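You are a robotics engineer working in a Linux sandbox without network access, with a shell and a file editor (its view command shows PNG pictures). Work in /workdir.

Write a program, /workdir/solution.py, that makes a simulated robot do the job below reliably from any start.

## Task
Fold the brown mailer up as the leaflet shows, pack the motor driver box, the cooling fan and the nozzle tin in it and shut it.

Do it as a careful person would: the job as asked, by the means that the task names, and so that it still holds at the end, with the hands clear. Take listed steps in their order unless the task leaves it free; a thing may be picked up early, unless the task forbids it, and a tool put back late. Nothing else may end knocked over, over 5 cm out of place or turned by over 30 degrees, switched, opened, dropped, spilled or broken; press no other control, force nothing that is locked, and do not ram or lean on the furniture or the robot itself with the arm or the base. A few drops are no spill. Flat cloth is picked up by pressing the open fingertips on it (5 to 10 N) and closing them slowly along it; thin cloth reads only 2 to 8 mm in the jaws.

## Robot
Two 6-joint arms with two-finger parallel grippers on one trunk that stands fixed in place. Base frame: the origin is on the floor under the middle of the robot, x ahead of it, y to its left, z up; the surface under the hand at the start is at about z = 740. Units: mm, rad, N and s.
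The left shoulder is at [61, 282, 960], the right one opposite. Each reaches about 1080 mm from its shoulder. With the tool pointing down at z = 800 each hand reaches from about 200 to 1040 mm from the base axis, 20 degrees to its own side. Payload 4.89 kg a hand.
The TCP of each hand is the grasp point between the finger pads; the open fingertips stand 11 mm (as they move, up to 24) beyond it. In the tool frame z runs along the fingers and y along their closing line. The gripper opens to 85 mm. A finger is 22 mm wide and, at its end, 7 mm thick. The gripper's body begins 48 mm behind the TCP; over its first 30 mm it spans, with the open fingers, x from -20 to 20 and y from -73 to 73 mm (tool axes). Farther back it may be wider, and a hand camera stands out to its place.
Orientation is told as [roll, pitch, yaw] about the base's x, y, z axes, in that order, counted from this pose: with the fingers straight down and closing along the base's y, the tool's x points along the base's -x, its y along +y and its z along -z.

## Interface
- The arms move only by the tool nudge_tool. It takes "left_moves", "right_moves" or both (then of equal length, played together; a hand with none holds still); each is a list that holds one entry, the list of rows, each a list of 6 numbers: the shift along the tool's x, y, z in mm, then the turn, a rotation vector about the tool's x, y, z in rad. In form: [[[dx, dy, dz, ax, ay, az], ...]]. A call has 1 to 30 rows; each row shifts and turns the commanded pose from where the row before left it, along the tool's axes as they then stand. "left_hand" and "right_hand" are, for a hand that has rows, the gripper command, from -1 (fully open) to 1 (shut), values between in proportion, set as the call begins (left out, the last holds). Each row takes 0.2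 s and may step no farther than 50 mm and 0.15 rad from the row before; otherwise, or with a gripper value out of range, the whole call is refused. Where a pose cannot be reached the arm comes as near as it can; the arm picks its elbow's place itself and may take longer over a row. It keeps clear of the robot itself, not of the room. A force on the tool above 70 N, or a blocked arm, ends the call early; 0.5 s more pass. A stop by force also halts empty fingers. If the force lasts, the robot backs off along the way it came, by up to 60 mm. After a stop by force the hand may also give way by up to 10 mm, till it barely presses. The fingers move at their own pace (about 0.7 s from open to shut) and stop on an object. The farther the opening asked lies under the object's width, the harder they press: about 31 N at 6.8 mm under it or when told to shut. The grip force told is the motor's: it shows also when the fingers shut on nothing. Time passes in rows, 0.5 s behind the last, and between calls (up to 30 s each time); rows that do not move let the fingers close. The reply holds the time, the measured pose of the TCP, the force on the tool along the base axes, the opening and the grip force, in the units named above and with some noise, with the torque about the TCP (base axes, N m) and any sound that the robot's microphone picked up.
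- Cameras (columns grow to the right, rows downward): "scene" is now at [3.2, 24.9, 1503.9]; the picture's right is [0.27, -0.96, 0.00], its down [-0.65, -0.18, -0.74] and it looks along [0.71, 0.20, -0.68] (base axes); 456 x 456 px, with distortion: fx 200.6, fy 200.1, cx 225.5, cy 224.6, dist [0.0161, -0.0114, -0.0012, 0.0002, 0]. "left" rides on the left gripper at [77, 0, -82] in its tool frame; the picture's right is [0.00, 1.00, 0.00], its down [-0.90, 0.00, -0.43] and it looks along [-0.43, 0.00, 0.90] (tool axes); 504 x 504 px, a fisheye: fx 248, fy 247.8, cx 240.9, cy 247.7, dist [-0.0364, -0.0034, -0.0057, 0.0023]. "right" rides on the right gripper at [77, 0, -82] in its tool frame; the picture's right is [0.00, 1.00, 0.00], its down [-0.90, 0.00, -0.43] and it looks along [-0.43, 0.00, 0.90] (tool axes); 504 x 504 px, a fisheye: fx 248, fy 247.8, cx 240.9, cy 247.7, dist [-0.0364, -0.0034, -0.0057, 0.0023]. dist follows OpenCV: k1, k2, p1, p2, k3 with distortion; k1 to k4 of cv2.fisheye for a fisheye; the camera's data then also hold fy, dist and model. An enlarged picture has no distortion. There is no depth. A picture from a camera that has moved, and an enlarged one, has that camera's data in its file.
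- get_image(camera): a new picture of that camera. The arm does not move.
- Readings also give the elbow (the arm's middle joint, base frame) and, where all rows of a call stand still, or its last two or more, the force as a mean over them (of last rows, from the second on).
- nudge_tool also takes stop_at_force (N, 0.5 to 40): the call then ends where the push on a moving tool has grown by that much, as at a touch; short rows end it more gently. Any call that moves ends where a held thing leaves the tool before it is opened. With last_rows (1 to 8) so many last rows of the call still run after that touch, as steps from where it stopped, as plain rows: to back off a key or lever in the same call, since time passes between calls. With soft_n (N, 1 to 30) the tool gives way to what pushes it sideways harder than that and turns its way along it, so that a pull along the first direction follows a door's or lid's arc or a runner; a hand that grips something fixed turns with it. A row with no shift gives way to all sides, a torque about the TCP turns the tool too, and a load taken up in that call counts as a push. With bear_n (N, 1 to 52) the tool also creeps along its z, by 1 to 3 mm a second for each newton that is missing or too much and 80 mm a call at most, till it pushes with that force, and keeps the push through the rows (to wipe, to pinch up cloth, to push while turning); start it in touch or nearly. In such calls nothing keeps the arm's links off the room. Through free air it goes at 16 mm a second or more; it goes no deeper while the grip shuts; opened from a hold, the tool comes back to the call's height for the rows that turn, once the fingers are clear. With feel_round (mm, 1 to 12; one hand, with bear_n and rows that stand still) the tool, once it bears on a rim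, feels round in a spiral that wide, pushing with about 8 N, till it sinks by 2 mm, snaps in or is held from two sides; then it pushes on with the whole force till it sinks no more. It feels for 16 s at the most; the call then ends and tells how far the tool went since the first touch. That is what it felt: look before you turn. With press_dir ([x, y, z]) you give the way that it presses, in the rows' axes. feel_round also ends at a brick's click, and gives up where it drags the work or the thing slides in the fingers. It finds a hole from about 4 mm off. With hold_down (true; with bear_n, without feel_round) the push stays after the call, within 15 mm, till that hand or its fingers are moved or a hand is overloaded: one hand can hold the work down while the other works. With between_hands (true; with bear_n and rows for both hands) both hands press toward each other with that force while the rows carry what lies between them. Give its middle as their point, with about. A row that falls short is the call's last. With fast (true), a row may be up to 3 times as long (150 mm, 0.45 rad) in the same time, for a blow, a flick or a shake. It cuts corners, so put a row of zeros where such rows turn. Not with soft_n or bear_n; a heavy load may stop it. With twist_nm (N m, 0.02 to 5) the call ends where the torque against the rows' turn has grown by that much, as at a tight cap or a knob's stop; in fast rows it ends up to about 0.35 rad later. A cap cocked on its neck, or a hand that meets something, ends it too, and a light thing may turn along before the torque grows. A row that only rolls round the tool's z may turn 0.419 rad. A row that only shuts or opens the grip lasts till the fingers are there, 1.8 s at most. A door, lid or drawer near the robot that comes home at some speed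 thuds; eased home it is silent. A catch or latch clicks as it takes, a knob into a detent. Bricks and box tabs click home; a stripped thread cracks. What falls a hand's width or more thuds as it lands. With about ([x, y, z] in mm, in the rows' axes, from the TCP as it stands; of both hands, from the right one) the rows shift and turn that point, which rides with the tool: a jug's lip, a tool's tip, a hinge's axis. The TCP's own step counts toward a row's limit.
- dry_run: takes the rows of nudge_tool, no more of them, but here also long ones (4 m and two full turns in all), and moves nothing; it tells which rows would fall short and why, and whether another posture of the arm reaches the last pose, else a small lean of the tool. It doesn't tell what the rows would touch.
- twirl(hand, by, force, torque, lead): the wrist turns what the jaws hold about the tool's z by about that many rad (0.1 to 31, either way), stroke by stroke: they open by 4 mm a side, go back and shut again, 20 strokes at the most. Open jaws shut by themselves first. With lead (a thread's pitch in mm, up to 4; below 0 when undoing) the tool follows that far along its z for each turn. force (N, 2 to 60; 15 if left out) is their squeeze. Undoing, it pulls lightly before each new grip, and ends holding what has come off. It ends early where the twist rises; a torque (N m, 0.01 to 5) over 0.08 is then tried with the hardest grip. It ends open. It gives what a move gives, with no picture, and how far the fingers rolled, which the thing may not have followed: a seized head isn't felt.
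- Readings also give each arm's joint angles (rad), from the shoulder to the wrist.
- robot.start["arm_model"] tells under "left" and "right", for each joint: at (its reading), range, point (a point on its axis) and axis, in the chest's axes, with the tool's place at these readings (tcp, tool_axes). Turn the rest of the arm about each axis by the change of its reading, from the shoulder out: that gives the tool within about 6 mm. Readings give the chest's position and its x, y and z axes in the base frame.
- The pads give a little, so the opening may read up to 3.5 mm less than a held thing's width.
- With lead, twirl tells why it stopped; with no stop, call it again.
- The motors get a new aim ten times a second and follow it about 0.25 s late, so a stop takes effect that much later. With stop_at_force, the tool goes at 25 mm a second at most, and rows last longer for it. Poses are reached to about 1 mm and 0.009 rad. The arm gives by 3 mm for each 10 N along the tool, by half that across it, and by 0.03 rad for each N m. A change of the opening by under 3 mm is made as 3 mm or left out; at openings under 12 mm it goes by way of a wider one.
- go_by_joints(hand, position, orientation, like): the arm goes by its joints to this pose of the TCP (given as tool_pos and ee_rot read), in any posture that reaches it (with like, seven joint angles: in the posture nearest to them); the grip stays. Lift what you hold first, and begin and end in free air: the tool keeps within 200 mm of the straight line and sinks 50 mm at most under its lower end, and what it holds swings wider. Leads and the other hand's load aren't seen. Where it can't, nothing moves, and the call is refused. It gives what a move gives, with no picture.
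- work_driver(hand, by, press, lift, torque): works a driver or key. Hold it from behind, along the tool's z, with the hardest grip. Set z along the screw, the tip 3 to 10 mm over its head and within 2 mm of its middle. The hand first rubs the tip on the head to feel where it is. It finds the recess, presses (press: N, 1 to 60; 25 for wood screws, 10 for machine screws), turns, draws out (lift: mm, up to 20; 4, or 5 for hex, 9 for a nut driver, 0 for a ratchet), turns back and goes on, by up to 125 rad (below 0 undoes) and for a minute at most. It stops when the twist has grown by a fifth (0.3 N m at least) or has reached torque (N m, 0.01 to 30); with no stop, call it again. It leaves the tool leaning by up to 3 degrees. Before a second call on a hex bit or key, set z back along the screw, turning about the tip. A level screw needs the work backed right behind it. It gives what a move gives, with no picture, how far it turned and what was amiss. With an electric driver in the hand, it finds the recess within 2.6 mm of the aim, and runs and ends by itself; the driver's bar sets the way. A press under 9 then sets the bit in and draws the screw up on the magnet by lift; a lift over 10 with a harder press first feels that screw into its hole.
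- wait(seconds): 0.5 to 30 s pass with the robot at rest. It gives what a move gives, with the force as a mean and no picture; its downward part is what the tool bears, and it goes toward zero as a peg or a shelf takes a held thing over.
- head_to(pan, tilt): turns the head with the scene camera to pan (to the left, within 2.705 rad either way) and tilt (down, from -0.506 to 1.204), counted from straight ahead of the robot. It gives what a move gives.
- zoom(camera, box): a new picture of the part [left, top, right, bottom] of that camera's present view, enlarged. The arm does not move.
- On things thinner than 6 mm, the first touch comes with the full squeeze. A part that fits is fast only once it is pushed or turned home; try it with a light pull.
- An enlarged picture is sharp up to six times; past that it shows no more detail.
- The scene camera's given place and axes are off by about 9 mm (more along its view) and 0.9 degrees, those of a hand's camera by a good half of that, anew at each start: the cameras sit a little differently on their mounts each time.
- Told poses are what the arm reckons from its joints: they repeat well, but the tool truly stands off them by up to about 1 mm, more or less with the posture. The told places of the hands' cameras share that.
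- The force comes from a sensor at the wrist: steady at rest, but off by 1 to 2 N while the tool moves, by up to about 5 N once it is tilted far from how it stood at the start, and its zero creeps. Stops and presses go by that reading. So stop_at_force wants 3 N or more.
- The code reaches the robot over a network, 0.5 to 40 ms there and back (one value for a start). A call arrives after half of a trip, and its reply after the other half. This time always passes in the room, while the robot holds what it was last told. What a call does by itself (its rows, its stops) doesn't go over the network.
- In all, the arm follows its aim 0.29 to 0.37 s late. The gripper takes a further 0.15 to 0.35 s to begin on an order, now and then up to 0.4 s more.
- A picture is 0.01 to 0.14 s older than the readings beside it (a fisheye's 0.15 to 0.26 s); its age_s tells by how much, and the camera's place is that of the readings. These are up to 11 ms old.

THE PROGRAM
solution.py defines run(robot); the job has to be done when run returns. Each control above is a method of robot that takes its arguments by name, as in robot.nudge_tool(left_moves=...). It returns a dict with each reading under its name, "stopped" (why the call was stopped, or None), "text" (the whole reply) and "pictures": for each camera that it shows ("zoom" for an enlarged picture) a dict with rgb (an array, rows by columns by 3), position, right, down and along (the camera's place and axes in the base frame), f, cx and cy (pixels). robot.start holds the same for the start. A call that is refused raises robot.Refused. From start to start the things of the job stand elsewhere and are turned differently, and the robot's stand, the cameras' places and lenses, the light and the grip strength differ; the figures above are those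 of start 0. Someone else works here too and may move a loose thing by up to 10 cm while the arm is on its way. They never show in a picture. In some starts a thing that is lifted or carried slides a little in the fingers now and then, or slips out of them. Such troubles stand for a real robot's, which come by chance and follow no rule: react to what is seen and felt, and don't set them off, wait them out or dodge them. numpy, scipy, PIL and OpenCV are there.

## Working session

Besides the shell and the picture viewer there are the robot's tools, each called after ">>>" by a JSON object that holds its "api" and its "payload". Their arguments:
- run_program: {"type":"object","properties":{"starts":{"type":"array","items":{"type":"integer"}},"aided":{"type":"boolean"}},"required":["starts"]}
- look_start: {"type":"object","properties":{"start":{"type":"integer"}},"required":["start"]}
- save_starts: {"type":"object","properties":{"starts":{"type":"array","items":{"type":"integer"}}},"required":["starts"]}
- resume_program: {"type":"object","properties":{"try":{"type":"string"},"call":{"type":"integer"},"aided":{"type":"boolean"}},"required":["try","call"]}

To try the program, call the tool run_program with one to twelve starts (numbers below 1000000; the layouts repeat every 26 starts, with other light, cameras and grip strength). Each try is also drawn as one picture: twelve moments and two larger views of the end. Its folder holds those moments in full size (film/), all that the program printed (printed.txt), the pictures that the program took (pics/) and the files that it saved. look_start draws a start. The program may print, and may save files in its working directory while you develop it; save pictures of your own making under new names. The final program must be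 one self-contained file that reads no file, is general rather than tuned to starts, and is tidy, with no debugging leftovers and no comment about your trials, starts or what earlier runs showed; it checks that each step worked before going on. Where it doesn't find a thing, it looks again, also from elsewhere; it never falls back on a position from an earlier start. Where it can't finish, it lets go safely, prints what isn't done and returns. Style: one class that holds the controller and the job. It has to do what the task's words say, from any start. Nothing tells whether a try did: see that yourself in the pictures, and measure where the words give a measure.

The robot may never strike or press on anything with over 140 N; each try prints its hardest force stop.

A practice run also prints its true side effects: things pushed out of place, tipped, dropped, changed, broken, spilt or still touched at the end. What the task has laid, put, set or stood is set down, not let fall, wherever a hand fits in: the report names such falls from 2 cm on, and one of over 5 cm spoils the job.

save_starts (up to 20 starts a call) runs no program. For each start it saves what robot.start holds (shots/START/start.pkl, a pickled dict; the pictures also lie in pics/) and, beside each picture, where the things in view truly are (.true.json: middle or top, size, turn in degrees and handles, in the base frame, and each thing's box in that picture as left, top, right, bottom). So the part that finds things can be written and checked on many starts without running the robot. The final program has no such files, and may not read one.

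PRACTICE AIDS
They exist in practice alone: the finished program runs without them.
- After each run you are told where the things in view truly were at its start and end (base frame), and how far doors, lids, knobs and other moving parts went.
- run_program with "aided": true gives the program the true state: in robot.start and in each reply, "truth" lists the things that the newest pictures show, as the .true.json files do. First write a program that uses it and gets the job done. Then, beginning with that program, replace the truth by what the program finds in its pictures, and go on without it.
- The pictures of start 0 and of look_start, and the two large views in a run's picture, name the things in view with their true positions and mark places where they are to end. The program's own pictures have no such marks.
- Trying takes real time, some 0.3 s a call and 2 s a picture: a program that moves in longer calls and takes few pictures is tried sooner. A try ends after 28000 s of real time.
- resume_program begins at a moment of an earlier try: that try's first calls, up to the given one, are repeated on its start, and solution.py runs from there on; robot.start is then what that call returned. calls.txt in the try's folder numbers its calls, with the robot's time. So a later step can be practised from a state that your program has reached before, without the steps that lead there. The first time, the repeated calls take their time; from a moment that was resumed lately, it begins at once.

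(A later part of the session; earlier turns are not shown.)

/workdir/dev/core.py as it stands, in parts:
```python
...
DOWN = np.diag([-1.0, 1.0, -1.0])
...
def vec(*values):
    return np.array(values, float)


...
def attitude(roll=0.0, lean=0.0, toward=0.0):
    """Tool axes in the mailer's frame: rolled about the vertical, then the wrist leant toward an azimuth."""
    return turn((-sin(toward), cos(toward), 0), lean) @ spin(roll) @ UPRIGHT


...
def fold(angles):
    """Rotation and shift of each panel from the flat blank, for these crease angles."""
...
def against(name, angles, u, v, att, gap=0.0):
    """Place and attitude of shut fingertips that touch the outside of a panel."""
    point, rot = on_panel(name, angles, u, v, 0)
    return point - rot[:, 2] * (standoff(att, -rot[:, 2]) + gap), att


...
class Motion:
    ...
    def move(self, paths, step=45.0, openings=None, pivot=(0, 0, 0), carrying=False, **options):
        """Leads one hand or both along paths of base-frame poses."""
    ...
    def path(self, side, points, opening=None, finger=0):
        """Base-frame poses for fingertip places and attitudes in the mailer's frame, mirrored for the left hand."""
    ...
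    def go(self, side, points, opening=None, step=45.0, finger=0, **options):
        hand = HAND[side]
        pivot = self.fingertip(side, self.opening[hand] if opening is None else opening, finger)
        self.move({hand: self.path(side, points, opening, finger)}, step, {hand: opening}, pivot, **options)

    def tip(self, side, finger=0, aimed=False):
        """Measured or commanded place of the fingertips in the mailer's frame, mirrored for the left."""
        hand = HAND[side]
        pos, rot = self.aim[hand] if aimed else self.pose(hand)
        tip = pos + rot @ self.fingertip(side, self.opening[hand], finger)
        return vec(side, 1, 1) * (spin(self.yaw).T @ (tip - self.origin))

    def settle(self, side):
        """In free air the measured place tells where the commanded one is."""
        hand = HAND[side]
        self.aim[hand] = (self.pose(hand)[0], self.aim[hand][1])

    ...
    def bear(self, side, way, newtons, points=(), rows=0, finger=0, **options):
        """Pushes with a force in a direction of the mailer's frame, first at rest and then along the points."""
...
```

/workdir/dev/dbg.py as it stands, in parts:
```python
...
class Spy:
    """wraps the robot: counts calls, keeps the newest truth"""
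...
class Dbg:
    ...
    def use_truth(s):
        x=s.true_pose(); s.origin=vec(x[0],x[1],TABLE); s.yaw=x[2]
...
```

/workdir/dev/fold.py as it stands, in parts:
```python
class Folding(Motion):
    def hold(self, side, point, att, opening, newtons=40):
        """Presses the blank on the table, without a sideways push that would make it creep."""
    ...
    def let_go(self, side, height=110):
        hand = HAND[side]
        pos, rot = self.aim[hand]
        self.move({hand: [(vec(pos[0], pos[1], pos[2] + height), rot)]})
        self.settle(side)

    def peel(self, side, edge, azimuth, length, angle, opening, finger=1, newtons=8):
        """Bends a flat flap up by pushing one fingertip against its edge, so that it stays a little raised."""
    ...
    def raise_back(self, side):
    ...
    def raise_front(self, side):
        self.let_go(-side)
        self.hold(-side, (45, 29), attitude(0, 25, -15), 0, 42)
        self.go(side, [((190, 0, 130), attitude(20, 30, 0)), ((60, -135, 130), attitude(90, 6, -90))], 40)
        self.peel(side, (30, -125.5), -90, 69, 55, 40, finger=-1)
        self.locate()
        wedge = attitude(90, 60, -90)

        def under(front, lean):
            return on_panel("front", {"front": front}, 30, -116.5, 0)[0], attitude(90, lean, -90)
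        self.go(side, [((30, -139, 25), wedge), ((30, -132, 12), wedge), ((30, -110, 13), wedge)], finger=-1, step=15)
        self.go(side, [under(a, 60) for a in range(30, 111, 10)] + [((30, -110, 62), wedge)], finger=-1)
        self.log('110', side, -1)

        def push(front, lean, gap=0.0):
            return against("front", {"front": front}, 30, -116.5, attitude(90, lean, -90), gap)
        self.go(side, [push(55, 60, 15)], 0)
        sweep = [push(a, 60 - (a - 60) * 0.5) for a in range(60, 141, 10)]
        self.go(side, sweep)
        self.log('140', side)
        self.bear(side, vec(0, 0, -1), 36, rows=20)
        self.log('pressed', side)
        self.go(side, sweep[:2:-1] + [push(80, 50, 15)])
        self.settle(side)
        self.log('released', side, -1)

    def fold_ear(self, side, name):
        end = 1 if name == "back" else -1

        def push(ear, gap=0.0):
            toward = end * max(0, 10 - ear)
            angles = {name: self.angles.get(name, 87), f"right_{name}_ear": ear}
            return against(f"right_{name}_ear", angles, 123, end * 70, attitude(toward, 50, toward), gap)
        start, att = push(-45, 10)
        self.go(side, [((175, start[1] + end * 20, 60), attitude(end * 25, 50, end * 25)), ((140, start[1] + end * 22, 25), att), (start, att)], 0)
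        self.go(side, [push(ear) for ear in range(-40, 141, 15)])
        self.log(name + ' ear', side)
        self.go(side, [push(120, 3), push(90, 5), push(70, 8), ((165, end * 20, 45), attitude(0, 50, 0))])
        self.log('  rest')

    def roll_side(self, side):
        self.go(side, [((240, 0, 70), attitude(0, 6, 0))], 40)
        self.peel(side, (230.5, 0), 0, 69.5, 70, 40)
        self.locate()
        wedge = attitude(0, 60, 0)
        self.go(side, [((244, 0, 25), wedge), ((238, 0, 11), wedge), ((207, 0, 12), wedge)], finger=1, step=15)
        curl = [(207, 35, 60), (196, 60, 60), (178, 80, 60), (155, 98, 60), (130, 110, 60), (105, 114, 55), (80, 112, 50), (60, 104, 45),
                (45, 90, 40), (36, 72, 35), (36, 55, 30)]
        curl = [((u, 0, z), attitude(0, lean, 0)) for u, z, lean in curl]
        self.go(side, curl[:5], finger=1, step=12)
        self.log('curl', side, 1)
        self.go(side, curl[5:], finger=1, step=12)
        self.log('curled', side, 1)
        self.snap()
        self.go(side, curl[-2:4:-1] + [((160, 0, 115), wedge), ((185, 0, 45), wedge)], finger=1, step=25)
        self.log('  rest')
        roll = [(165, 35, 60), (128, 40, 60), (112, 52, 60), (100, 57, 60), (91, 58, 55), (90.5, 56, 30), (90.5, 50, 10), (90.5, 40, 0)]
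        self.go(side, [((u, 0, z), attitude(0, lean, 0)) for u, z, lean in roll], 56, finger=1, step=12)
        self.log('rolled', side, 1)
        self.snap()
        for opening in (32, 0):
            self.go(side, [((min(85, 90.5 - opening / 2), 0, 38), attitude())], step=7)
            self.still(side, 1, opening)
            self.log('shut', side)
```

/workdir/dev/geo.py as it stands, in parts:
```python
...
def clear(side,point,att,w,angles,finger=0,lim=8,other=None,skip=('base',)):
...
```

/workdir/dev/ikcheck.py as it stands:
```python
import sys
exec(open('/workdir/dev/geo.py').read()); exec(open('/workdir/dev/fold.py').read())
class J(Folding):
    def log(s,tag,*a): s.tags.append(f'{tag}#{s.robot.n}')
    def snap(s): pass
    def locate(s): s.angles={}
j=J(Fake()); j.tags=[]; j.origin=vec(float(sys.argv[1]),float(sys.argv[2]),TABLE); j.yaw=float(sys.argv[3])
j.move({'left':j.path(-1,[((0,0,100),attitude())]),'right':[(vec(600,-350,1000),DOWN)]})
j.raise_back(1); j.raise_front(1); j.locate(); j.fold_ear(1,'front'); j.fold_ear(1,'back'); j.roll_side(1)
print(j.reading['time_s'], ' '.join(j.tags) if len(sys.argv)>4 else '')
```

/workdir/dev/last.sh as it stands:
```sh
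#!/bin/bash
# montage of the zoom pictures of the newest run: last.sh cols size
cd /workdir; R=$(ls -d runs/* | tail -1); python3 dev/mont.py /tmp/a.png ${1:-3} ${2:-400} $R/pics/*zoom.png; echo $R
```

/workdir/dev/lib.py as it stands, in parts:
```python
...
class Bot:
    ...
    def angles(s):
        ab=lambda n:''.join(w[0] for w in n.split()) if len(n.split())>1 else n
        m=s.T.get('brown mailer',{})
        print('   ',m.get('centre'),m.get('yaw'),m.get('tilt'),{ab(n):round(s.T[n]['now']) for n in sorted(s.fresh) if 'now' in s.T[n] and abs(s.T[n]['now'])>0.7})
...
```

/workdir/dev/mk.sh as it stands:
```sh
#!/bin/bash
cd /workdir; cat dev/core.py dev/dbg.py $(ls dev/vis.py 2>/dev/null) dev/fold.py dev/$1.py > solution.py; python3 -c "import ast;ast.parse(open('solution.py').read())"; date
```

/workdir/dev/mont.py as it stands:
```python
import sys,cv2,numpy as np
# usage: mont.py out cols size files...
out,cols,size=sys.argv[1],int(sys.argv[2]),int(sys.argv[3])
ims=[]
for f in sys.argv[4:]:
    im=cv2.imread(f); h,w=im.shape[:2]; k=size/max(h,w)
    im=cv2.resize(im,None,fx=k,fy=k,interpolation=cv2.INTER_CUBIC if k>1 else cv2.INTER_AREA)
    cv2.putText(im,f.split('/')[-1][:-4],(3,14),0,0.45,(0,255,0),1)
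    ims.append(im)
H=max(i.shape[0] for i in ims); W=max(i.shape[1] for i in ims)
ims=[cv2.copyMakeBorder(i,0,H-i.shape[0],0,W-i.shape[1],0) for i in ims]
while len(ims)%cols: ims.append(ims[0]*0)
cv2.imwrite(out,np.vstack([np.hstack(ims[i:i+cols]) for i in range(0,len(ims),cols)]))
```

```bash
cd /workdir && python3 - <<'E'
s=open('dev/fold.py').read()
i=s.index("    def roll_side")
s=s[:i]+'''    def roll_side(self, side):
        self.go(side, [((240, 0, 70), attitude(0, 6, 0))], 40)
        self.peel(side, (230.5, 0), 0, 69.5, 70, 40)
        self.locate()
        wedge = attitude(0, 60, 0)
        curl = [(207, 35, 60), (196, 60, 60), (178, 80, 60), (155, 98, 60), (130, 110, 60), (105, 114, 55), (80, 112, 50), (60, 104, 45),
                (45, 90, 40), (36, 72, 35), (36, 55, 30)]
        curl = [((u, 0, z), attitude(0, lean, 0)) for u, z, lean in curl]
        self.go(side, [((244, 0, 25), wedge), ((238, 0, 11), wedge), ((207, 0, 12), wedge)] + curl, finger=1, step=15)
        self.log('curled', side, 1)
        self.go(side, curl[-2:4:-1] + [((160, 0, 115), wedge), ((185, 0, 45), wedge)], finger=1, step=30)
        self.log('  rest')
        roll = [(165, 0, 35, 60), (128, 5, 40, 60), (112, 10, 52, 60), (100, 15, 57, 60), (91, 20, 58, 55), (90.5, 25, 56, 30), (90.5, 25, 50, 10),
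                (90.5, 25, 46, 0)]
        self.go(side, [((u, v, z), attitude(0, lean, 0)) for u, v, z, lean in roll], 56, finger=1, step=15)
        self.log('rolled', side, 1)

    def lock_side(self, side):
        other, slant, down = -side, attitude(0, 45, 0), vec(0, 0, -1)
        self.let_go(other, 60)
        self.go(other, [((10, -10, 100), attitude(0, 25, 0)), ((-10, -20, 80), slant)])
        self.go(side, [((76, 25, 46), attitude())], step=7)
        self.go(side, [((78, 25, 46), attitude())], 26, step=3)
        self.go(side, [((85, 25, 46), attitude(), 3)] + [((85, 25, 46), attitude())] * 2, 11)
        self.log('pinched', side)
        self.locate()
        self.go(other, [((-45, -20, 40), slant), ((-66, -20, 14), slant, 20), ((-72.5, -20, 10), slant, 4)])
        self.settle(other)
        self.bear(other, down, 15, rows=7, hold_down=True)
        self.log('block', other)
        self.go(side, [((85, 25, 46), attitude())] * 2 + [((85, 25, 92), attitude(), 25)], 30)
        self.go(side, [((82, 18, 88), attitude())] * 2 + [((82, 18, 78), attitude(), 5)], 0)
        self.bear(side, down, 11, rows=6, hold_down=True)
        self.log('on ridge', side)
        foot = self.tip(other) + (0, 0, 5)
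        self.go(other, [(foot, slant, 6), (foot + (0, 20, 0), slant, 12)])
        self.bear(other, vec(-1, 0, 0), 8, rows=8, hold_down=True)
        self.log('foot', other)
        self.bear(side, down, 42, rows=7, hold_down=True)
        self.log('42', side)
        self.bear(other, vec(-1, 0, 0), 2, rows=4)
        self.bear(side, down, 52, rows=6, hold_down=True)
        self.log('52', side)
        self.go(other, [((-55, 0, 20), slant), ((-10, 0, 90), slant), ((90, 0, 130), attitude(0, 25, 0))])
        self.log('locked', side)

    def build(self):
        self.raise_back(1)
        self.raise_front(1)
        self.locate()
        self.fold_ear(1, "front")
        self.fold_ear(1, "back")
        self.let_go(-1)
        self.go(-1, [((170, 0, 130), attitude(0, 30, 0))])
        self.go(1, [((120, 0, 110), attitude(45, 30, 0))])
        self.hold(1, (40, 0), attitude(90, 18, 0), 0, 42)
        self.locate()
        self.fold_ear(-1, "front")
        self.fold_ear(-1, "back")
        for side in (-1, 1):
            self.locate()
            self.roll_side(side)
            self.lock_side(side)
'''
s=s.replace('angles = {name: self.angles.get(name, 87), f"right_{name}_ear": ear}','angles = {name: 80 if end > 0 else 87, f"right_{name}_ear": ear}')
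open('dev/fold.py','w').write(s)
s=open('dev/ikcheck.py').read()
s=s.replace("j.raise_back(1); j.raise_front(1); j.locate(); j.fold_ear(1,'front'); j.fold_ear(1,'back'); j.roll_side(1)","j.build()")
open('dev/ikcheck.py','w').write(s)
E
python3 dev/ikcheck.py 706 23 -100 t
```

```text
  !! call 45 right bad0 jump0.36 low114 sinw2 0.64 q [  3.  79.   0.  20.  61.  55. -54.]
  !! call 58 left bad7 jump1.65 low-99 sinw2 0.58 q [ -5. 112.   0.   2. -66.  38. -63.]
  !! call 59 left bad16 jump0.16 low-99 sinw2 0.45 q [ -6. 112.   0.   2. -66.  27.  -4.]
  !! call 60 left bad5 jump0.08 low-99 sinw2 0.46 q [-13. 112.   0.   2. -66.  30. -19.]
  !! call 61 left bad6 jump2.77 low-99 sinw2 0.57 q [ -0.  13.   0. 164. -66.  84. -10.]
  !! call 62 left bad3 jump0.06 low1000000000 sinw2 0.99 q [  2.  24.   0. 159. -66.  84.  -8.]
  !! call 63 left bad4 jump0.01 low1000000000 sinw2 0.99 q [  2.  25.   0. 159. -66.  84.  -8.]
  !! call 64 left bad5 jump0.00 low1000000000 sinw2 0.99 q [  2.  25.   0. 159. -66.  84.  -8.]
  !! call 65 left bad13 jump0.02 low1000000000 sinw2 0.99 q [  6.  15.   0. 163. -66.  84.  -4.]
  !! call 66 left bad3 jump0.04 low1000000000 sinw2 0.99 q [  1.  15.   0. 163. -66.  84.  -9.]
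  !! call 67 left bad30 jump0.14 low1000000000 sinw2 0.55 q [  5.  27.   0. 151. -66.  50.  -6.]
  !! call 68 left bad4 jump0.04 low1000000000 sinw2 0.79 q [  9.  28.   0. 152. -66.  60.  -1.]
  !! call 69 left bad10 jump0.13 low1000000000 sinw2 0.58 q [-11.  33.   0. 153. -66.  36. -37.]
  !! call 70 left bad17 jump0.14 low1000000000 sinw2 0.53 q [ 16.  23.   0. 155. -66.  90.   6.]
  !! call 73 left bad2 jump0.01 low1000000000 sinw2 1.00 q [ 15.  23.   0. 155. -66.  90.   5.]
  !! call 74 left bad2 jump0.01 low1000000000 sinw2 1.00 q [ 15.  22.   0. 156. -66.  90.   5.]
  !! call 75 left bad5 jump0.00 low1000000000 sinw2 1.00 q [ 15.  22.   0. 156. -66.  90.   4.]
  !! call 78 left bad4 jump0.06 low1000000000 sinw2 1.00 q [ 15.  15.   0. 159. -66.  90.   4.]
  !! call 79 left bad4 jump0.01 low1000000000 sinw2 1.00 q [ 15.  17.   0. 159. -66.  90.   5.]
  !! call 80 left bad6 jump0.00 low1000000000 sinw2 1.00 q [ 15.  17.   0. 159. -66.  90.   5.]
  !! call 83 left bad7 jump0.00 low1000000000 sinw2 1.00 q [ 15.  17.   0. 159. -66.  90.   5.]
  !! call 85 left bad6 jump0.00 low1000000000 sinw2 1.00 q [ 15.  17.   0. 159. -66.  90.   5.]
  !! call 97 left bad2 jump0.08 low1000000000 sinw2 1.00 q [ 15.   8.   0. 163. -66.  90.   5.]
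  !! call 98 left bad6 jump0.15 low1000000000 sinw2 0.71 q [  7.  35.   0. 147. -66.  45.  -4.]
  !! call 102 left bad6 jump0.07 low1000000000 sinw2 0.70 q [ 12.  48.   0. 136. -66.  45.   4.]
  !! call 103 left bad7 jump0.00 low1000000000 sinw2 0.71 q [ 12.  48.   0. 136. -66.  45.   4.]
  !! call 107 left bad4 jump0.02 low1000000000 sinw2 0.71 q [ 12.  48.   0. 134. -66.  45.   3.]
  !! call 108 left bad8 jump0.00 low1000000000 sinw2 0.71 q [ 12.  48.   0. 134. -66.  45.   3.]
  !! call 110 left bad4 jump0.00 low1000000000 sinw2 0.71 q [ 12.  48.   0. 134. -66.  45.   3.]
  !! call 112 left bad6 jump0.15 low1000000000 sinw2 0.71 q [  5.  11.   0. 162. -66.  65.  -6.]
220.20000000000007 pressing#4 held#5 edge#9 peeled#10 rest#11 under wing#12 pinched#14 carried#15 let go#18 under lid#20 lid up#21 138#22 pressed#23 released#24 pressing#28 held#29 edge#33 peeled#34 rest#35 110#37 140#39 pressed#40 released#41 front ear#43   rest#44 back ear#46   rest#47 pressing#53 held#54 front ear#56   rest#57 back ear#59   rest#60 edge#64 peeled#65 rest#66 curled#68   rest#69 rolled#70 pinched#75 block#77 on ridge#80 foot#82 42#83 52#85 locked#86 edge#90 peeled#91 rest#92 curled#94   rest#95 rolled#96 pinched#101 block#103 on ridge#106 foot#108 42#109 52#111 locked#112
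```

```bash
cd /workdir && cat > /tmp/t.py <<'E'
exec(open('/workdir/dev/geo.py').read())
for name,end,wall in (('back',1,80),('front',-1,88)):
  for tmax in (10,20):
    for ear in (-45,-30,-10,20,50,80,110,140):
        A=dict(front=88,back=80,lid=-32,right_wing=22,right_front_ear=70 if end>0 else -41,right_back_ear=-34); A[f'right_{name}_ear']=max(ear,-35 if end>0 else -41)
        toward=end*min(tmax,max(0,10-ear)); att=attitude(toward,50,toward)
        p,_=against(f"right_{name}_ear",dict(A,**{f'right_{name}_ear':ear}),123,end*70,att,10 if ear==-45 else 0)
        print(name,tmax,ear,p,clear(1,p,att,0,A,lim=6))
E
python3 /tmp/t.py
```

```text
back 10 -45 [ 93.9 103.    6.9] rbe:pad5,follower0,knuckle6,link0 TABLE:pad2,backing1
back 10 -30 [110.7  89.9   9.2] rbe:pad0,backing0,follower2,link3 TABLE:pad4,backing4
back 10 -10 [120.   78.6  11.2] rbe:pad0,backing0 TABLE:backing6
back 10 20 [125.2  58.2  14.8] rbe:pad0,backing1
back 10 50 [117.4  36.8  18.6] rbe:pad0,backing0
back 10 80 [98.3 23.2 21. ] rbe:pad0,backing1
back 10 110 [79.  21.2 21.3] rbe:pad0,backing2
back 10 140 [62.2 27.4 20.2] rbe:pad0,backing3
back 20 -45 [ 94.3 102.6   7. ] rbe:follower4,link0 TABLE:pad2,backing2
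back 20 -30 [111.2  89.    9.4] rbe:pad0,backing0,follower3,link5 TABLE:pad4,backing4
back 20 -10 [120.1  78.5  11.2] rbe:pad0,backing2 TABLE:backing6
back 20 20 [125.2  58.2  14.8] rbe:pad0,backing1
back 20 50 [117.4  36.8  18.6] rbe:pad0,backing0
back 20 80 [98.3 23.2 21. ] rbe:pad0,backing1
back 20 110 [79.  21.2 21.3] rbe:pad0,backing2
back 20 140 [62.2 27.4 20.2] rbe:pad0,backing3
front 10 -45 [  93.8 -101.9   13.3] rfe:pad3,backing6,follower0,link0
front 10 -30 [110.6 -88.6  13.8] rfe:pad0,backing0,follower3,link4
front 10 -10 [120.2 -76.   14.2] rfe:pad0,backing3
front 10 20 [124.9 -55.5  14.9] rfe:pad0,backing2
front 10 50 [117.1 -34.3  15.7] rfe:pad0,backing1
front 10 80 [ 98.2 -20.7  16.2] rfe:pad0,backing1
front 10 110 [ 79.2 -18.7  16.2] rfe:pad0,backing1
front 10 140 [ 62.7 -24.4  16. ] rfe:pad0,backing2
front 20 -45 [  94.2 -101.5   13.3] rfe:follower4,link0
front 20 -30 [111.1 -87.8  13.8] rfe:pad0,backing1,follower5
front 20 -10 [120.2 -76.   14.2] rfe:pad0,backing3
front 20 20 [124.9 -55.5  14.9] rfe:pad0,backing2
front 20 50 [117.1 -34.3  15.7] rfe:pad0,backing1
front 20 80 [ 98.2 -20.7  16.2] rfe:pad0,backing1
front 20 110 [ 79.2 -18.7  16.2] rfe:pad0,backing1
front 20 140 [ 62.7 -24.4  16. ] rfe:pad0,backing2
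```

```bash
cd /workdir && python3 - <<'E'
s=open('dev/fold.py').read()
i=s.index("    def fold_ear"); k=s.index("    def roll_side")
s=s[:i]+'''    def fold_ear(self, side, name):
        end = 1 if name == "back" else -1

        def push(ear, gap=0.0):
            toward = end * min(15, max(0, 20 - ear))
            angles = {name: 80 if end > 0 else 87, f"right_{name}_ear": ear}
            return against(f"right_{name}_ear", angles, 123, end * 72, attitude(toward, 50, toward), gap)
        att = push(-15)[1]
        self.go(side, [((180, end * 60, 45), att), ((155, end * 118, 20), att), ((114, end * 112, 16), att)], 0)
        self.go(side, [push(ear) for ear in range(-15, 146, 16)], step=14)
        self.log(name + ' ear', side)
        self.go(side, [push(120, 3), push(90, 5), push(70, 8), ((165, end * 20, 45), attitude(0, 50, 0))])
        self.log('  rest')

'''+s[k:]
open('dev/fold.py','w').write(s)
E
for y in -100 -95; do python3 dev/ikcheck.py 706 23 $y; done
```

```text
  !! call 45 right bad0 jump0.32 low123 sinw2 0.64 q [ -2.  56.   0.  74. 122.  40. -11.]
  !! call 58 left bad0 jump0.34 low123 sinw2 0.72 q [ -1.  71.   0.  38.  82.  46. -37.]
215.00000000000003 
  !! call 12 right bad0 jump0.36 low102 sinw2 0.54 q [ -2.  84.   0.  14.  64.  32. -29.]
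  !! call 45 right bad0 jump0.31 low123 sinw2 0.65 q [ -1.  59.   0.  67. 113.  41. -17.]
215.20000000000005 
```

```bash
cd /workdir && python3 - <<'E'
s=open('dev/fold.py').read()
s=s.replace("[((180, end * 60, 45), att), ((155, end * 118, 20), att)","[((170, end * 118, 50), att), ((152, end * 116, 20), att)")
s=s.replace("sweep[:2:-1] + [push(80, 50, 15)]","sweep[:2:-1] + [push(80, 50, 15), ((45, -115, 55), attitude(80, 50, -80))]")
open('dev/fold.py','w').write(s)
E
cat > dev/e9.py <<'E'
class Job(Folding,Dbg): pass
def run(robot):
    j=Job(Spy(robot)); j.use_truth()
    try:
        j.move({'left':j.path(-1,[((0,0,100),attitude())]),'right':[(vec(600,-350,1000),DOWN)]})
        j.build(); j.snap()
    except Setback as e:
        print('SETBACK',str(e)[:200]); j.log('end'); j.snap()
E
python3 dev/ikcheck.py 706 23 -100; dev/mk.sh e9
```

```text
  !! call 58 left bad0 jump0.34 low123 sinw2 0.70 q [ -1.  71.   0.  38.  82.  46. -37.]
215.40000000000006 
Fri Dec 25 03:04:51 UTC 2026
```

>>> {"api": "run_program", "payload": {"starts": [4], "aided": true}}

```text
start 4: the program ran to its end; ended at 191 s after 87 calls; force stops 1, the hardest at 70 N; side effects: mailer is still touched; mailer right back ear is still touched; picture: runs/031_start4/film.png
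truly, at the start (base frame, mm): brown mailer middle [706.0, 23.0, 741.0], turned -100.0 degrees; motor driver box middle [717.0, 391.0, 748.0], turned 156.0 degrees; brown mailer inside top [710.0, 23.0, 743.0], turned -100.0 degrees; cooling fan middle [757.0, -275.0, 748.0], turned 152.0 degrees; nozzle tin middle [921.0, -249.0, 748.0], turned 77.0 degrees; brown mailer left front ear middle [637.0, 147.0, 741.0], turned to -0.0 degrees (shut 90.0, open 0.0); brown mailer right inner wall middle [671.0, -172.0, 741.0], turned to 0.0 degrees (shut 90.0, open 0.0); brown mailer front wall middle [617.0, 39.0, 741.0], turned to 0.0 degrees (shut 90.0, open 0.0); brown mailer right wall top middle [677.0, -135.0, 741.0], turned to 0.0 degrees (shut 90.0, open 0.0); brown mailer left outer wall middle [728.0, 144.0, 741.0], turned to -0.0 degrees (shut 90.0, open 0.0); brown mailer left wall top middle [734.0, 182.0, 741.0], turned to 0.0 degrees (shut 90.0, open 0.0); brown mailer left inner wall middle [741.0, 218.0, 741.0], turned to 0.0 degrees (shut 90.0, open 0.0); brown mailer right outer wall middle [684.0, -98.0, 741.0], turned to -0.0 degrees (shut 90.0, open 0.0); brown mailer right front ear middle [598.0, -69.0, 741.0], turned to -0.0 degrees (shut 90.0, open 0.0); brown mailer right back ear middle [774.0, -101.0, 741.0], turned to 0.0 degrees (shut 90.0, open 0.0); brown mailer left back ear middle [814.0, 116.0, 741.0], turned to 0.0 degrees (shut 90.0, open 0.0)
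truly, at the end (base frame, mm): brown mailer middle [722.0, 105.0, 741.0], turned -125.0 degrees; motor driver box middle [717.0, 391.0, 748.0], turned 156.0 degrees; brown mailer inside top [725.0, 103.0, 743.0], turned -125.0 degrees; cooling fan middle [757.0, -275.0, 748.0], turned 152.0 degrees; nozzle tin middle [925.0, -246.0, 748.0], turned 75.0 degrees; brown mailer back wall middle [779.0, 66.0, 774.0], turned to 68.1 degrees (shut 90.0, open 0.0); brown mailer front wall middle [669.0, 142.0, 775.0], turned to 76.5 degrees (shut 90.0, open 0.0); brown mailer left back ear middle [812.0, 155.0, 781.0], turned to 72.8 degrees (shut 90.0, open 0.0); brown mailer right front ear middle [635.0, 52.0, 779.0], turned to 72.1 degrees (shut 90.0, open 0.0); brown mailer left front ear middle [740.0, 204.0, 779.0], turned to 74.0 degrees (shut 90.0, open 0.0); brown mailer left outer wall middle [785.0, 198.0, 767.0], turned to 46.7 degrees (shut 90.0, open 0.0); brown mailer right back ear middle [706.0, -3.0, 780.0], turned to 57.5 degrees (shut 90.0, open 0.0); brown mailer left inner wall middle [787.0, 200.0, 822.0], turned to 69.7 degrees (shut 90.0, open 0.0); brown mailer right outer wall middle [652.0, 4.0, 742.0], turned to 0.1 degrees (shut 90.0, open 0.0); brown mailer left wall top middle [800.0, 218.0, 795.0], turned to 18.0 degrees (shut 90.0, open 0.0); brown mailer lid middle [826.0, 34.0, 838.0], turned to -31.7 degrees (shut 90.0, open 0.0)
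truly, parts that move: brown mailer left front ear turns from 90 (shut) to 0 (open) degrees: -0 at the start, -78.8 to 144.6 on the way, 74 at the end; brown mailer right inner wall turns from 90 (shut) to 0 (open) degrees: 0 at the start, 0 to 0 on the way, -0 at the end; brown mailer front wall turns from 90 (shut) to 0 (open) degrees: 0 at the start, 0 to 161.9 on the way, 76.5 at the end; brown mailer right wall top turns from 90 (shut) to 0 (open) degrees: 0 at the start, -0.1 to 0 on the way, -0.1 at the end; brown mailer left outer wall turns from 90 (shut) to 0 (open) degrees: -0 at the start, -0 to 90.4 on the way, 46.7 at the end; brown mailer left wall top turns from 90 (shut) to 0 (open) degrees: 0 at the start, -1.3 to 39 on the way, 18 at the end; brown mailer left inner wall turns from 90 (shut) to 0 (open) degrees: 0 at the start, 0 to 123.6 on the way, 69.7 at the end; brown mailer right outer wall turns from 90 (shut) to 0 (open) degrees: -0 at the start, -0 to 0.6 on the way, 0.1 at the end
 1.6  1.2] 
110 #37 t79 tip[  29.5 -110.4   62.2] F[ 2.2 -0.1 -0.2] w40/0 off[0. 0. 0.] front=49
140 #39 t83 tip[ 29.7 -15.   44.1] F[-0.1 -5.5  1.8] w0/35 off[0.  0.  0.2] front=137 lfe=-4 rfe=-4
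pressed #40 t87 tip[ 28.5 -10.2  18.1] F[ 2.8  0.1 35. ] w0/33 off[0.  0.  0.2] front=162 lfe=-79 rfe=-79
released #41 t90 tip[  45.  -115.7   46.7] F[ 1.   0.4 -0.3] w0/34 off[0.  0.1 0. ] front=90 lfe=-41 rfe=-41
front ear #43 t97 tip[ 60.  -26.5  18.6] F[3.3 0.5 0.2] w0/34 off[-0.  -0.1  0.2] front=87 rfe=146
  rest #44 t99 off[ 0.1 -0.2 -0. ] front=83 rfe=73
back ear #46 t106 tip[59.7 30.2 22.2] F[ 3.  -0.4  0.2] w0/35 off[-0.  -0.1  0.2] rbe=147
  rest #47 t108 off[ 0.1 -0.2 -0. ] rbe=77
pressing #53 t119 tip[39.7  0.6  6.3] F[  6.  -10.4  41.2] w0/32 off[-0.4 -0.8 -0. ] 
held #54 t120 tip[39.7  0.5  6.3] F[ 0.9 -2.3 41.3] w0/33 off[-0.4 -0.8 -0. ] 
front ear #56 t126 tip[ 61.5 -27.   18.2] F[2.  4.1 0.1] w0/31 off[ 0.  0. -0.] front=85 lfe=145
  rest #57 t129 off[ 0.  0. -0.] lfe=73
back ear #59 t134 tip[59.7 29.5 21.2] F[2.1 2.9 0.3] w0/31 off[ 0.1  0.  -0.1] back=76 lbe=146
  rest #60 t136 off[ 0.  0. -0.] back=73 lbe=73
edge #64 t142 tip[230.1   0.4   0.1] F[ 8.9 -0.1  2.5] w41/5 off[-0.   0.2  0.1] 
peeled #65 t145 tip[184.2  -0.   66.2] F[1.  0.5 0.1] w40/0 off[0.1 0.2 0.1] li=20
rest #66 t146 tip[246.6  -0.2  56.3] F[0.5 0.5 0.7] w40/0 off[0.1 0.2 0.1] 
curled #68 t154 tip[36.3  0.4 55.5] F[0.6 2.  2.2] w40/0 off[0. 0. 0.] back=69 front=78 lbe=89 lfe=89 li=111 lo=88 lt=11
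  rest #69 t157 off[0. 0. 0.] lbe=73 lfe=73 li=55 lo=42
rolled #70 t161 tip[90.5 25.2 46.8] F[1.  1.6 1.8] w56/0 off[0. 0. 0.] back=68 front=76 lbe=89 lfe=89 li=111 lo=89 lt=9
pinched #75 t171 tip[85.6 25.4 47. ] F[ 0.3 -0.1  2.8] w26/39 off[-8.9 -1.  -0.1] li=120 lt=23
block #77 t175 tip[-64.8 -17.1  24.9] F[24.5 -2.  14.1] w0/35 off[-6.5  0.9 -1. ] li=115 lt=39
on ridge #80 t181 tip[82.7 18.  51.4] F[ 1.   0.5 -0.1] w0/32 off[-56.4 -13.9 -26. ] lbe=73 lfe=76 li=70 lo=51 lt=18 rbe=75
foot #82 t185 tip[-82.2  -5.1   6.8] F[  7.6 -16.   23.9] w0/34 off[-65.9   0.2 -25.3] lfe=74 lo=47 rbe=73
42 #83 t187 tip[82.8 22.7  9.1] F[ 3.3  7.6 26.2] w0/32 off[-67.2   2.2 -25.5] 
52 #85 t190 tip[81.7 24.1  8.1] F[ 0.9  5.8 51. ] w0/33 off[-67.2   2.2 -25.5] rbe=71
SETBACK stopped in row 2 (left hand): the force on the tool passed its limit at 70 N (the readings are from after the stop) (hand on the other arm); the commanded pose is now the measured one
end #86 t191 off[-73.8   2.6 -25.9] rbe=58
```

```bash
cd /workdir; dev/last.sh 2 600; sed -n 18,34p $(ls -d runs/* | tail -1)/printed.txt
```

```text
runs/031_start4
peeled #34 t72 tip[ 29.8 -93.4  55.8] F[0.6 0.3 0. ] w40/0 off[-0.8  1.7  1.2] front=17
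rest #35 t73 tip[  30.3 -141.3   55.6] F[0.2 1.  0. ] w40/0 off[-0.8  1.6  1.2] 
110 #37 t79 tip[  29.5 -110.4   62.2] F[ 2.2 -0.1 -0.2] w40/0 off[0. 0. 0.] front=49
140 #39 t83 tip[ 29.7 -15.   44.1] F[-0.1 -5.5  1.8] w0/35 off[0.  0.  0.2] front=137 lfe=-4 rfe=-4
pressed #40 t87 tip[ 28.5 -10.2  18.1] F[ 2.8  0.1 35. ] w0/33 off[0.  0.  0.2] front=162 lfe=-79 rfe=-79
released #41 t90 tip[  45.  -115.7   46.7] F[ 1.   0.4 -0.3] w0/34 off[0.  0.1 0. ] front=90 lfe=-41 rfe=-41
front ear #43 t97 tip[ 60.  -26.5  18.6] F[3.3 0.5 0.2] w0/34 off[-0.  -0.1  0.2] front=87 rfe=146
  rest #44 t99 off[ 0.1 -0.2 -0. ] front=83 rfe=73
back ear #46 t106 tip[59.7 30.2 22.2] F[ 3.  -0.4  0.2] w0/35 off[-0.  -0.1  0.2] rbe=147
  rest #47 t108 off[ 0.1 -0.2 -0. ] rbe=77
pressing #53 t119 tip[39.7  0.6  6.3] F[  6.  -10.4  41.2] w0/32 off[-0.4 -0.8 -0. ] 
held #54 t120 tip[39.7  0.5  6.3] F[ 0.9 -2.3 41.3] w0/33 off[-0.4 -0.8 -0. ] 
front ear #56 t126 tip[ 61.5 -27.   18.2] F[2.  4.1 0.1] w0/31 off[ 0.  0. -0.] front=85 lfe=145
  rest #57 t129 off[ 0.  0. -0.] lfe=73
back ear #59 t134 tip[59.7 29.5 21.2] F[2.1 2.9 0.3] w0/31 off[ 0.1  0.  -0.1] back=76 lbe=146
  rest #60 t136 off[ 0.  0. -0.] back=73 lbe=73
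edge #64 t142 tip[230.1   0.4   0.1] F[ 8.9 -0.1  2.5] w41/5 off[-0.   0.2  0.1] 
```

View /tmp/a.png

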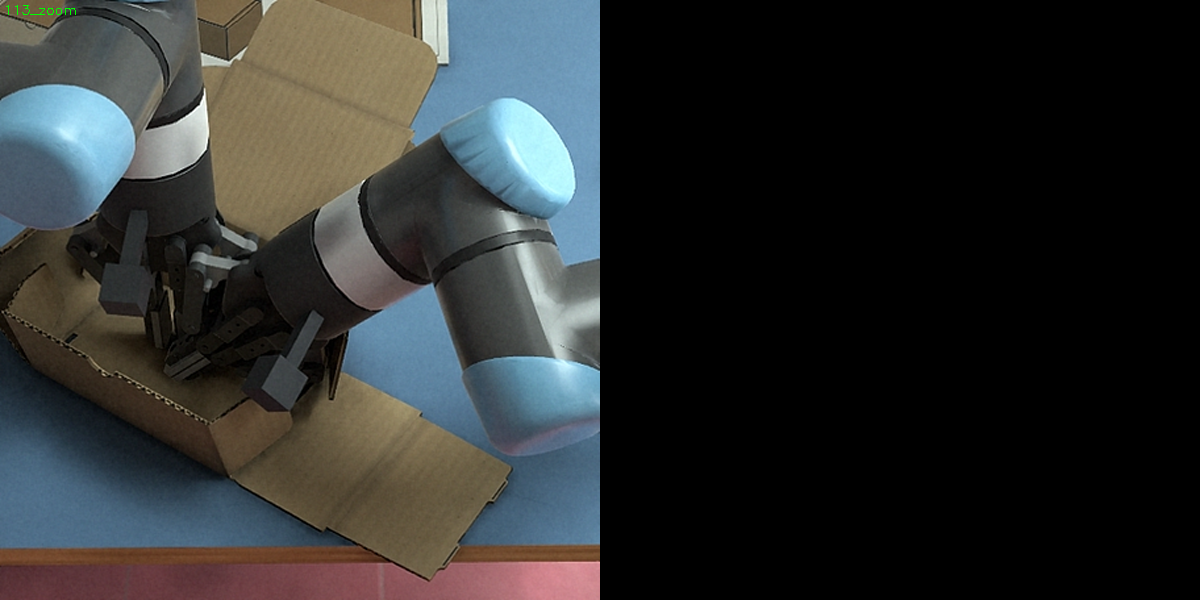

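```bash
cd /workdir
python3 - <<'E'
s=open('dev/fold.py').read()
i=s.index('        self.locate()\n        self.fold_ear(1, "front")')
s=s[:i]+'''        for side in (1, -1):
            self.locate()
            self.fold_ear(side, "front")
            self.fold_ear(side, "back")
            self.roll_side(side)
            self.lock_side(side)
'''
open('dev/fold.py','w').write(s)
E
cat > dev/e9.py <<'E'
class Job(Folding,Dbg): pass
def run(robot):
    j=Job(Spy(robot)); j.use_truth(); j.opening={'left':0,'right':0}
    try:
        p,r=j.aim['left']; j.aim['left']=(p-vec(0,0,12),r)
        j.roll_side(1); j.lock_side(1); j.locate()
        j.fold_ear(-1,'front'); j.fold_ear(-1,'back'); j.roll_side(-1); j.lock_side(-1)
        j.let_go(-1,80); j.go(-1,[((220,0,150),attitude())]); j.go(1,[((220,0,150),attitude())]); j.log('built'); j.snap()
    except Setback as e:
        print('SETBACK',str(e)[:200]); j.log('end'); j.snap()
E
python3 dev/ikcheck.py 706 23 -100; dev/mk.sh e9
```

```text
  !! call 77 left bad0 jump0.34 low127 sinw2 0.70 q [ -1.  70.   0.  38.  81.  46. -37.]
204.3 
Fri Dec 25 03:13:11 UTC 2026
```

>>> {"api": "resume_program", "payload": {"try": "031_start4", "call": 47, "aided": true}}

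```text
start 4: the program ran to its end; ended at 231 s after 60 calls; force stops 1, the hardest at 70 N; side effects: mailer left back ear is still touched; picture: runs/032_start4/film.png
truly, at the start (base frame, mm): brown mailer middle [706.0, 23.0, 741.0], turned -100.0 degrees; motor driver box middle [717.0, 391.0, 748.0], turned 156.0 degrees; brown mailer inside top [710.0, 23.0, 743.0], turned -100.0 degrees; cooling fan middle [757.0, -275.0, 748.0], turned 152.0 degrees; nozzle tin middle [921.0, -249.0, 748.0], turned 77.0 degrees; brown mailer left front ear middle [637.0, 147.0, 741.0], turned to -0.0 degrees (shut 90.0, open 0.0); brown mailer right inner wall middle [671.0, -172.0, 741.0], turned to 0.0 degrees (shut 90.0, open 0.0); brown mailer front wall middle [617.0, 39.0, 741.0], turned to 0.0 degrees (shut 90.0, open 0.0); brown mailer right wall top middle [677.0, -135.0, 741.0], turned to 0.0 degrees (shut 90.0, open 0.0); brown mailer left outer wall middle [728.0, 144.0, 741.0], turned to -0.0 degrees (shut 90.0, open 0.0); brown mailer left wall top middle [734.0, 182.0, 741.0], turned to 0.0 degrees (shut 90.0, open 0.0); brown mailer left inner wall middle [741.0, 218.0, 741.0], turned to 0.0 degrees (shut 90.0, open 0.0); brown mailer right outer wall middle [684.0, -98.0, 741.0], turned to -0.0 degrees (shut 90.0, open 0.0); brown mailer right front ear middle [598.0, -69.0, 741.0], turned to -0.0 degrees (shut 90.0, open 0.0); brown mailer right back ear middle [774.0, -101.0, 741.0], turned to 0.0 degrees (shut 90.0, open 0.0); brown mailer left back ear middle [814.0, 116.0, 741.0], turned to 0.0 degrees (shut 90.0, open 0.0)
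truly, at the end (base frame, mm): brown mailer middle [713.0, 7.0, 741.0], turned -101.0 degrees; motor driver box middle [717.0, 391.0, 748.0], turned 156.0 degrees; brown mailer inside top [717.0, 6.0, 743.0], turned -101.0 degrees; cooling fan middle [757.0, -275.0, 748.0], turned 152.0 degrees; nozzle tin middle [925.0, -246.0, 748.0], turned 75.0 degrees; brown mailer left back ear middle [767.0, 96.0, 775.0], turned to 57.1 degrees (shut 90.0, open 0.0); brown mailer left front ear middle [698.0, 104.0, 775.0], turned to 72.6 degrees (shut 90.0, open 0.0); brown mailer left outer wall middle [737.0, 127.0, 744.0], turned to 4.3 degrees (shut 90.0, open 0.0); brown mailer front wall middle [656.0, 18.0, 776.0], turned to 88.2 degrees (shut 90.0, open 0.0); brown mailer left wall top middle [744.0, 164.0, 747.0], turned to 1.4 degrees (shut 90.0, open 0.0); brown mailer back wall middle [768.0, -4.0, 776.0], turned to 90.2 degrees (shut 90.0, open 0.0); brown mailer lid middle [796.0, -10.0, 858.0], turned to -31.3 degrees (shut 90.0, open 0.0); brown mailer right wall top middle [696.0, -77.0, 810.0], turned to 92.1 degrees (shut 90.0, open 0.0); brown mailer left inner wall middle [751.0, 196.0, 764.0], turned to 24.6 degrees (shut 90.0, open 0.0); brown mailer right inner wall middle [697.0, -73.0, 776.0], turned to 87.3 degrees (shut 90.0, open 0.0); brown mailer left lid wing middle [816.0, 91.0, 857.0], turned to -0.0 degrees (shut 90.0, open 0.0)
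truly, parts that move: brown mailer left front ear turns from 90 (shut) to 0 (open) degrees: -0 at the start, -78.8 to 145.1 on the way, 72.6 at the end; brown mailer right inner wall turns from 90 (shut) to 0 (open) degrees: 0 at the start, 0 to 132.4 on the way, 87.3 at the end; brown mailer front wall turns from 90 (shut) to 0 (open) degrees: 0 at the start, 0 to 161.9 on the way, 88.2 at the end; brown mailer right wall top turns from 90 (shut) to 0 (open) degrees: 0 at the start, -1.2 to 94.4 on the way, 92.1 at the end; brown mailer left outer wall turns from 90 (shut) to 0 (open) degrees: -0 at the start, -0 to 4.7 on the way, 4.3 at the end; brown mailer left wall top turns from 90 (shut) to 0 (open) degrees: 0 at the start, -1.4 to 1.4 on the way, 1.4 at the end; brown mailer left inner wall turns from 90 (shut) to 0 (open) degrees: 0 at the start, 0 to 25.2 on the way, 24.6 at the end; brown mailer right outer wall turns from 90 (shut) to 0 (open) degrees: -0 at the start, -0 to 90.4 on the way, 89.6 at the end
-0.3  0.1  0.1] lid=-31
curled #8 t128 tip[36.8  0.2 54.9] F[0.5 0.4 2.2] w40/0 off[0. 0. 0.] front=81 rbe=89 rfe=89 ri=114 ro=87 rt=10
  rest #9 t131 off[0. 0. 0.] rbe=77 rfe=76 ri=57 ro=42
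rolled #10 t135 tip[91.4 25.7 45.9] F[1.  0.3 0.7] w56/1 off[0. 0. 0.] rbe=89 rfe=89 ri=114 ro=88 rt=9 rw=21
pinched #15 t144 tip[85.5 25.4 45.4] F[-0.   0.3 -0.6] w14/14 off[ 3.6 -0.9 -0.1] ri=125 ro=90 rt=44
block #17 t148 tip[-70.9 -20.6   5.8] F[ 4.3 -1.9 14.3] w0/31 off[-0.3 -0.9  0.9] ri=121 rt=53
on ridge #20 t153 tip[83.8 18.5 75.4] F[ 3.6 -1.2 12.6] w0/32 off[ 0.  -0.2  0.4] 
foot #22 t156 tip[-77.2   0.2   8.1] F[ 6.7  2.2 -1. ] w0/31 off[ 0.1 -0.1  0.3] rt=60
42 #23 t159 tip[82.8 18.8 74.3] F[ 6.2 -6.6 42.4] w0/33 off[ 0.1 -0.1  0.3] back=82 ri=114 rt=66
52 #25 t162 tip[82.1 19.1 72.9] F[ 7.  -8.3 51.2] w0/34 off[ 0.1 -0.2  0.5] front=83 ri=102 rt=79
  >> 26 heard: click, click
locked #26 t165 tip[81.6 19.5 72.1] F[ 4.3 -7.7 49.7] w0/32 off[0.1 0.1 0.4] back=84 ri=92 rt=88
front ear #28 t170 tip[ 61.2 -26.5  17. ] F[1.5 4.7 0.2] w0/31 off[-0.4  0.6  0. ] front=85 lfe=145 ri=87 rt=93
  rest #29 t172 off[-0.3  0.8 -0.1] lfe=73
back ear #31 t177 tip[61.  29.5 20.4] F[ 2.2  2.3 -0.5] w0/31 off[-0.4  0.7 -0. ] back=86 lbe=148
  rest #32 t178 off[-0.6  0.7 -0.1] lbe=75
edge #36 t185 tip[230.7  -0.3  -0.1] F[7.9 1.  2.3] w41/4 off[-0.6  0.9 -0.1] ri=86
peeled #37 t188 tip[184.8  -0.1  66. ] F[0.9 0.7 0. ] w40/0 off[-0.6  1.6  0. ] li=22
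rest #38 t189 tip[247.2   0.4  57.6] F[0.2 1.  0.1] w40/0 off[-0.5  1.4  0.2] front=87
curled #40 t197 tip[35.8 -0.7 52.5] F[1.  2.5 0.2] w40/0 off[-0.   0.3 -0.1] rt=94
  rest #41 t200 off[-0.   0.3 -0. ] li=25 lo=3
rolled #42 t204 tip[91.5 24.8 45.1] F[1.4 0.4 0.1] w56/0 off[-0.2  0.3  0.1] lbe=84
pinched #47 t212 tip[85.9 24.1 45. ] F[ 0.7  0.2 -0.4] w11/0 off[6.2 0.4 0.4] back=88 lbe=76
block #49 t216 tip[-71.7 -19.9   6.7] F[ 3.  -3.1 16.5] w0/32 off[ 0.  -0.2  0.2] 
on ridge #52 t221 tip[82.3 16.6 49. ] F[ 0.9  0.7 -0.1] w0/34 off[ 0. -0. -0.] lbe=72
foot #54 t224 tip[-74.5  -2.9   6.9] F[  7.  -12.2  -2.1] w0/32 off[-1.6  0.7 -0.3] lbe=68
42 #55 t226 tip[86.2 22.7 18.5] F[ 9.4  1.5 37.6] w0/34 off[-4.4 -1.5 -1.1] tilt1 lbe=57
52 #57 t230 tip[86.8 23.3 17.3] F[10.5 -4.  52.5] w0/34 off[-4.4 -1.9 -2. ] tilt2 back=90 lo=5
SETBACK stopped in row 4 (left hand): the force on the tool passed its limit at 70 N (the readings are from after the stop); the commanded pose is now the measured one
end #58 t231 off[ 7.  6. -3.] tilt1 rt=92
```

```bash
cd /workdir; dev/last.sh 1 600
```

```text
runs/032_start4
```

View /tmp/a.png

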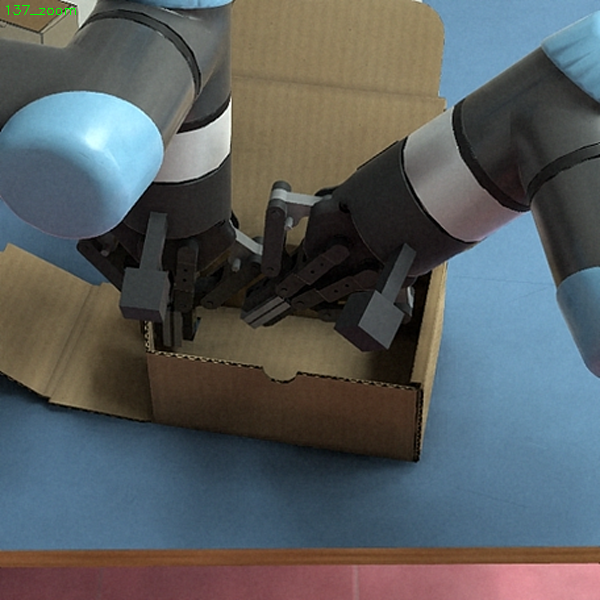

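```bash
cd /workdir
cat > /tmp/t.py <<'E'
exec(open('/workdir/dev/geo.py').read())
for name,end,wall in (('front',-1,88),('back',1,80)):
    for ear in (80,110,130,150,162,172):
        A=dict(front=86,back=85,lid=-32,right_wing=22,right_front_ear=88 if end>0 else -41,right_back_ear=-34); A[f'right_{name}_ear']=ear
        toward=end*np.interp(ear,[5,20,90,170],[15,0,0,-30]); att=attitude(toward,np.interp(ear,[90,170],[50,35]),toward)
        p,_=against(f"right_{name}_ear",A,123,end*70,att,0)
        print(name,ear,p,clear(1,p,att,0,A,lim=8,other=(-1,(45,29,4),attitude(0,25,-15),0)),clear(1,p,att,0,A,other=(-1,(82,18,72),attitude(),0)).split()[-1])
E
python3 /tmp/t.py
```

```text
front 80 [ 98.2 -21.3  17.4] rfe:pad0,backing1 other:pad135 other:knuckle148
front 110 [ 78.7 -19.4  17.5] rfe:pad0,backing1 other:pad114 other:knuckle121
front 130 [ 67.2 -22.8  17.3] rfe:pad0,backing0 other:knuckle100 other:knuckle102
front 150 [ 57.2 -29.7  16.8] rfe:pad0,backing0 other:knuckle85 other:knuckle87
front 162 [ 52.2 -35.3  16.4] rfe:pad0,backing1,follower8 other:knuckle79 other:knuckle82
front 172 [ 49.  -40.8  16. ] front:pad5,backing6,link8 rfe:pad0,backing1,follower6,knuckle8,link6 other:knuckle77 other:knuckle80
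back 80 [98.2 21.6 18. ] rbe:pad0,backing1 other:pad130 other:knuckle147
back 110 [78.7 19.7 18.2] rbe:pad0,backing1 other:pad110 other:knuckle119
back 130 [67.2 23.1 17.9] rfe:link5 rbe:pad0,backing0 other:pad97 other:knuckle100
back 150 [57.1 30.1 17.3] rfe:link3 rbe:pad0,backing1 other:knuckle81 other:knuckle83
back 162 [52.2 35.7 16.8] rfe:follower8,link5 rbe:pad0,backing1 other:knuckle72 other:knuckle74
back 172 [49.  41.2 16.3] back:pad5,backing7 rbe:pad0,backing1,follower7,link6 other:knuckle66 other:knuckle69
```

```bash
cd /workdir && python3 - <<'E'
s=open('dev/fold.py').read()
s=s.replace('''            toward = end * min(15, max(0, 20 - ear))
            angles = {name: 80 if end > 0 else 87, f"right_{name}_ear": ear}
            return against(f"right_{name}_ear", angles, 123, end * 72, attitude(toward, 50, toward), gap)''','''            toward = end * np.interp(ear, (5, 20, 110, 170), (15, 0, 0, -27))
            att = attitude(toward, np.interp(ear, (90, 150), (50, 35)), toward)
            return against(f"right_{name}_ear", {name: 84, f"right_{name}_ear": ear}, 123, end * 71, att, gap)''')
s=s.replace("[push(ear) for ear in range(-15, 146, 16)], step=14)","[push(ear) for ear in (*range(-15, 162, 16), 170, 170)], step=14)")
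s=s.replace("[push(120, 3), push(90, 5), push(70, 8), ((165","[push(150, 2), push(125, 3), push(100, 5), push(75, 8), ((165")
open('dev/fold.py','w').write(s)
s=open('dev/e9.py').read()
s=s.replace("j.roll_side(1);","j.fold_ear(1,'front'); j.fold_ear(1,'back'); j.roll_side(1);")
open('dev/e9.py','w').write(s)
E
python3 dev/ikcheck.py 706 23 -100; dev/mk.sh e9
```

```text
  !! call 77 left bad0 jump0.34 low127 sinw2 0.70 q [ -1.  70.   0.  38.  81.  46. -37.]
209.90000000000003 
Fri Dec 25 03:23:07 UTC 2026
```

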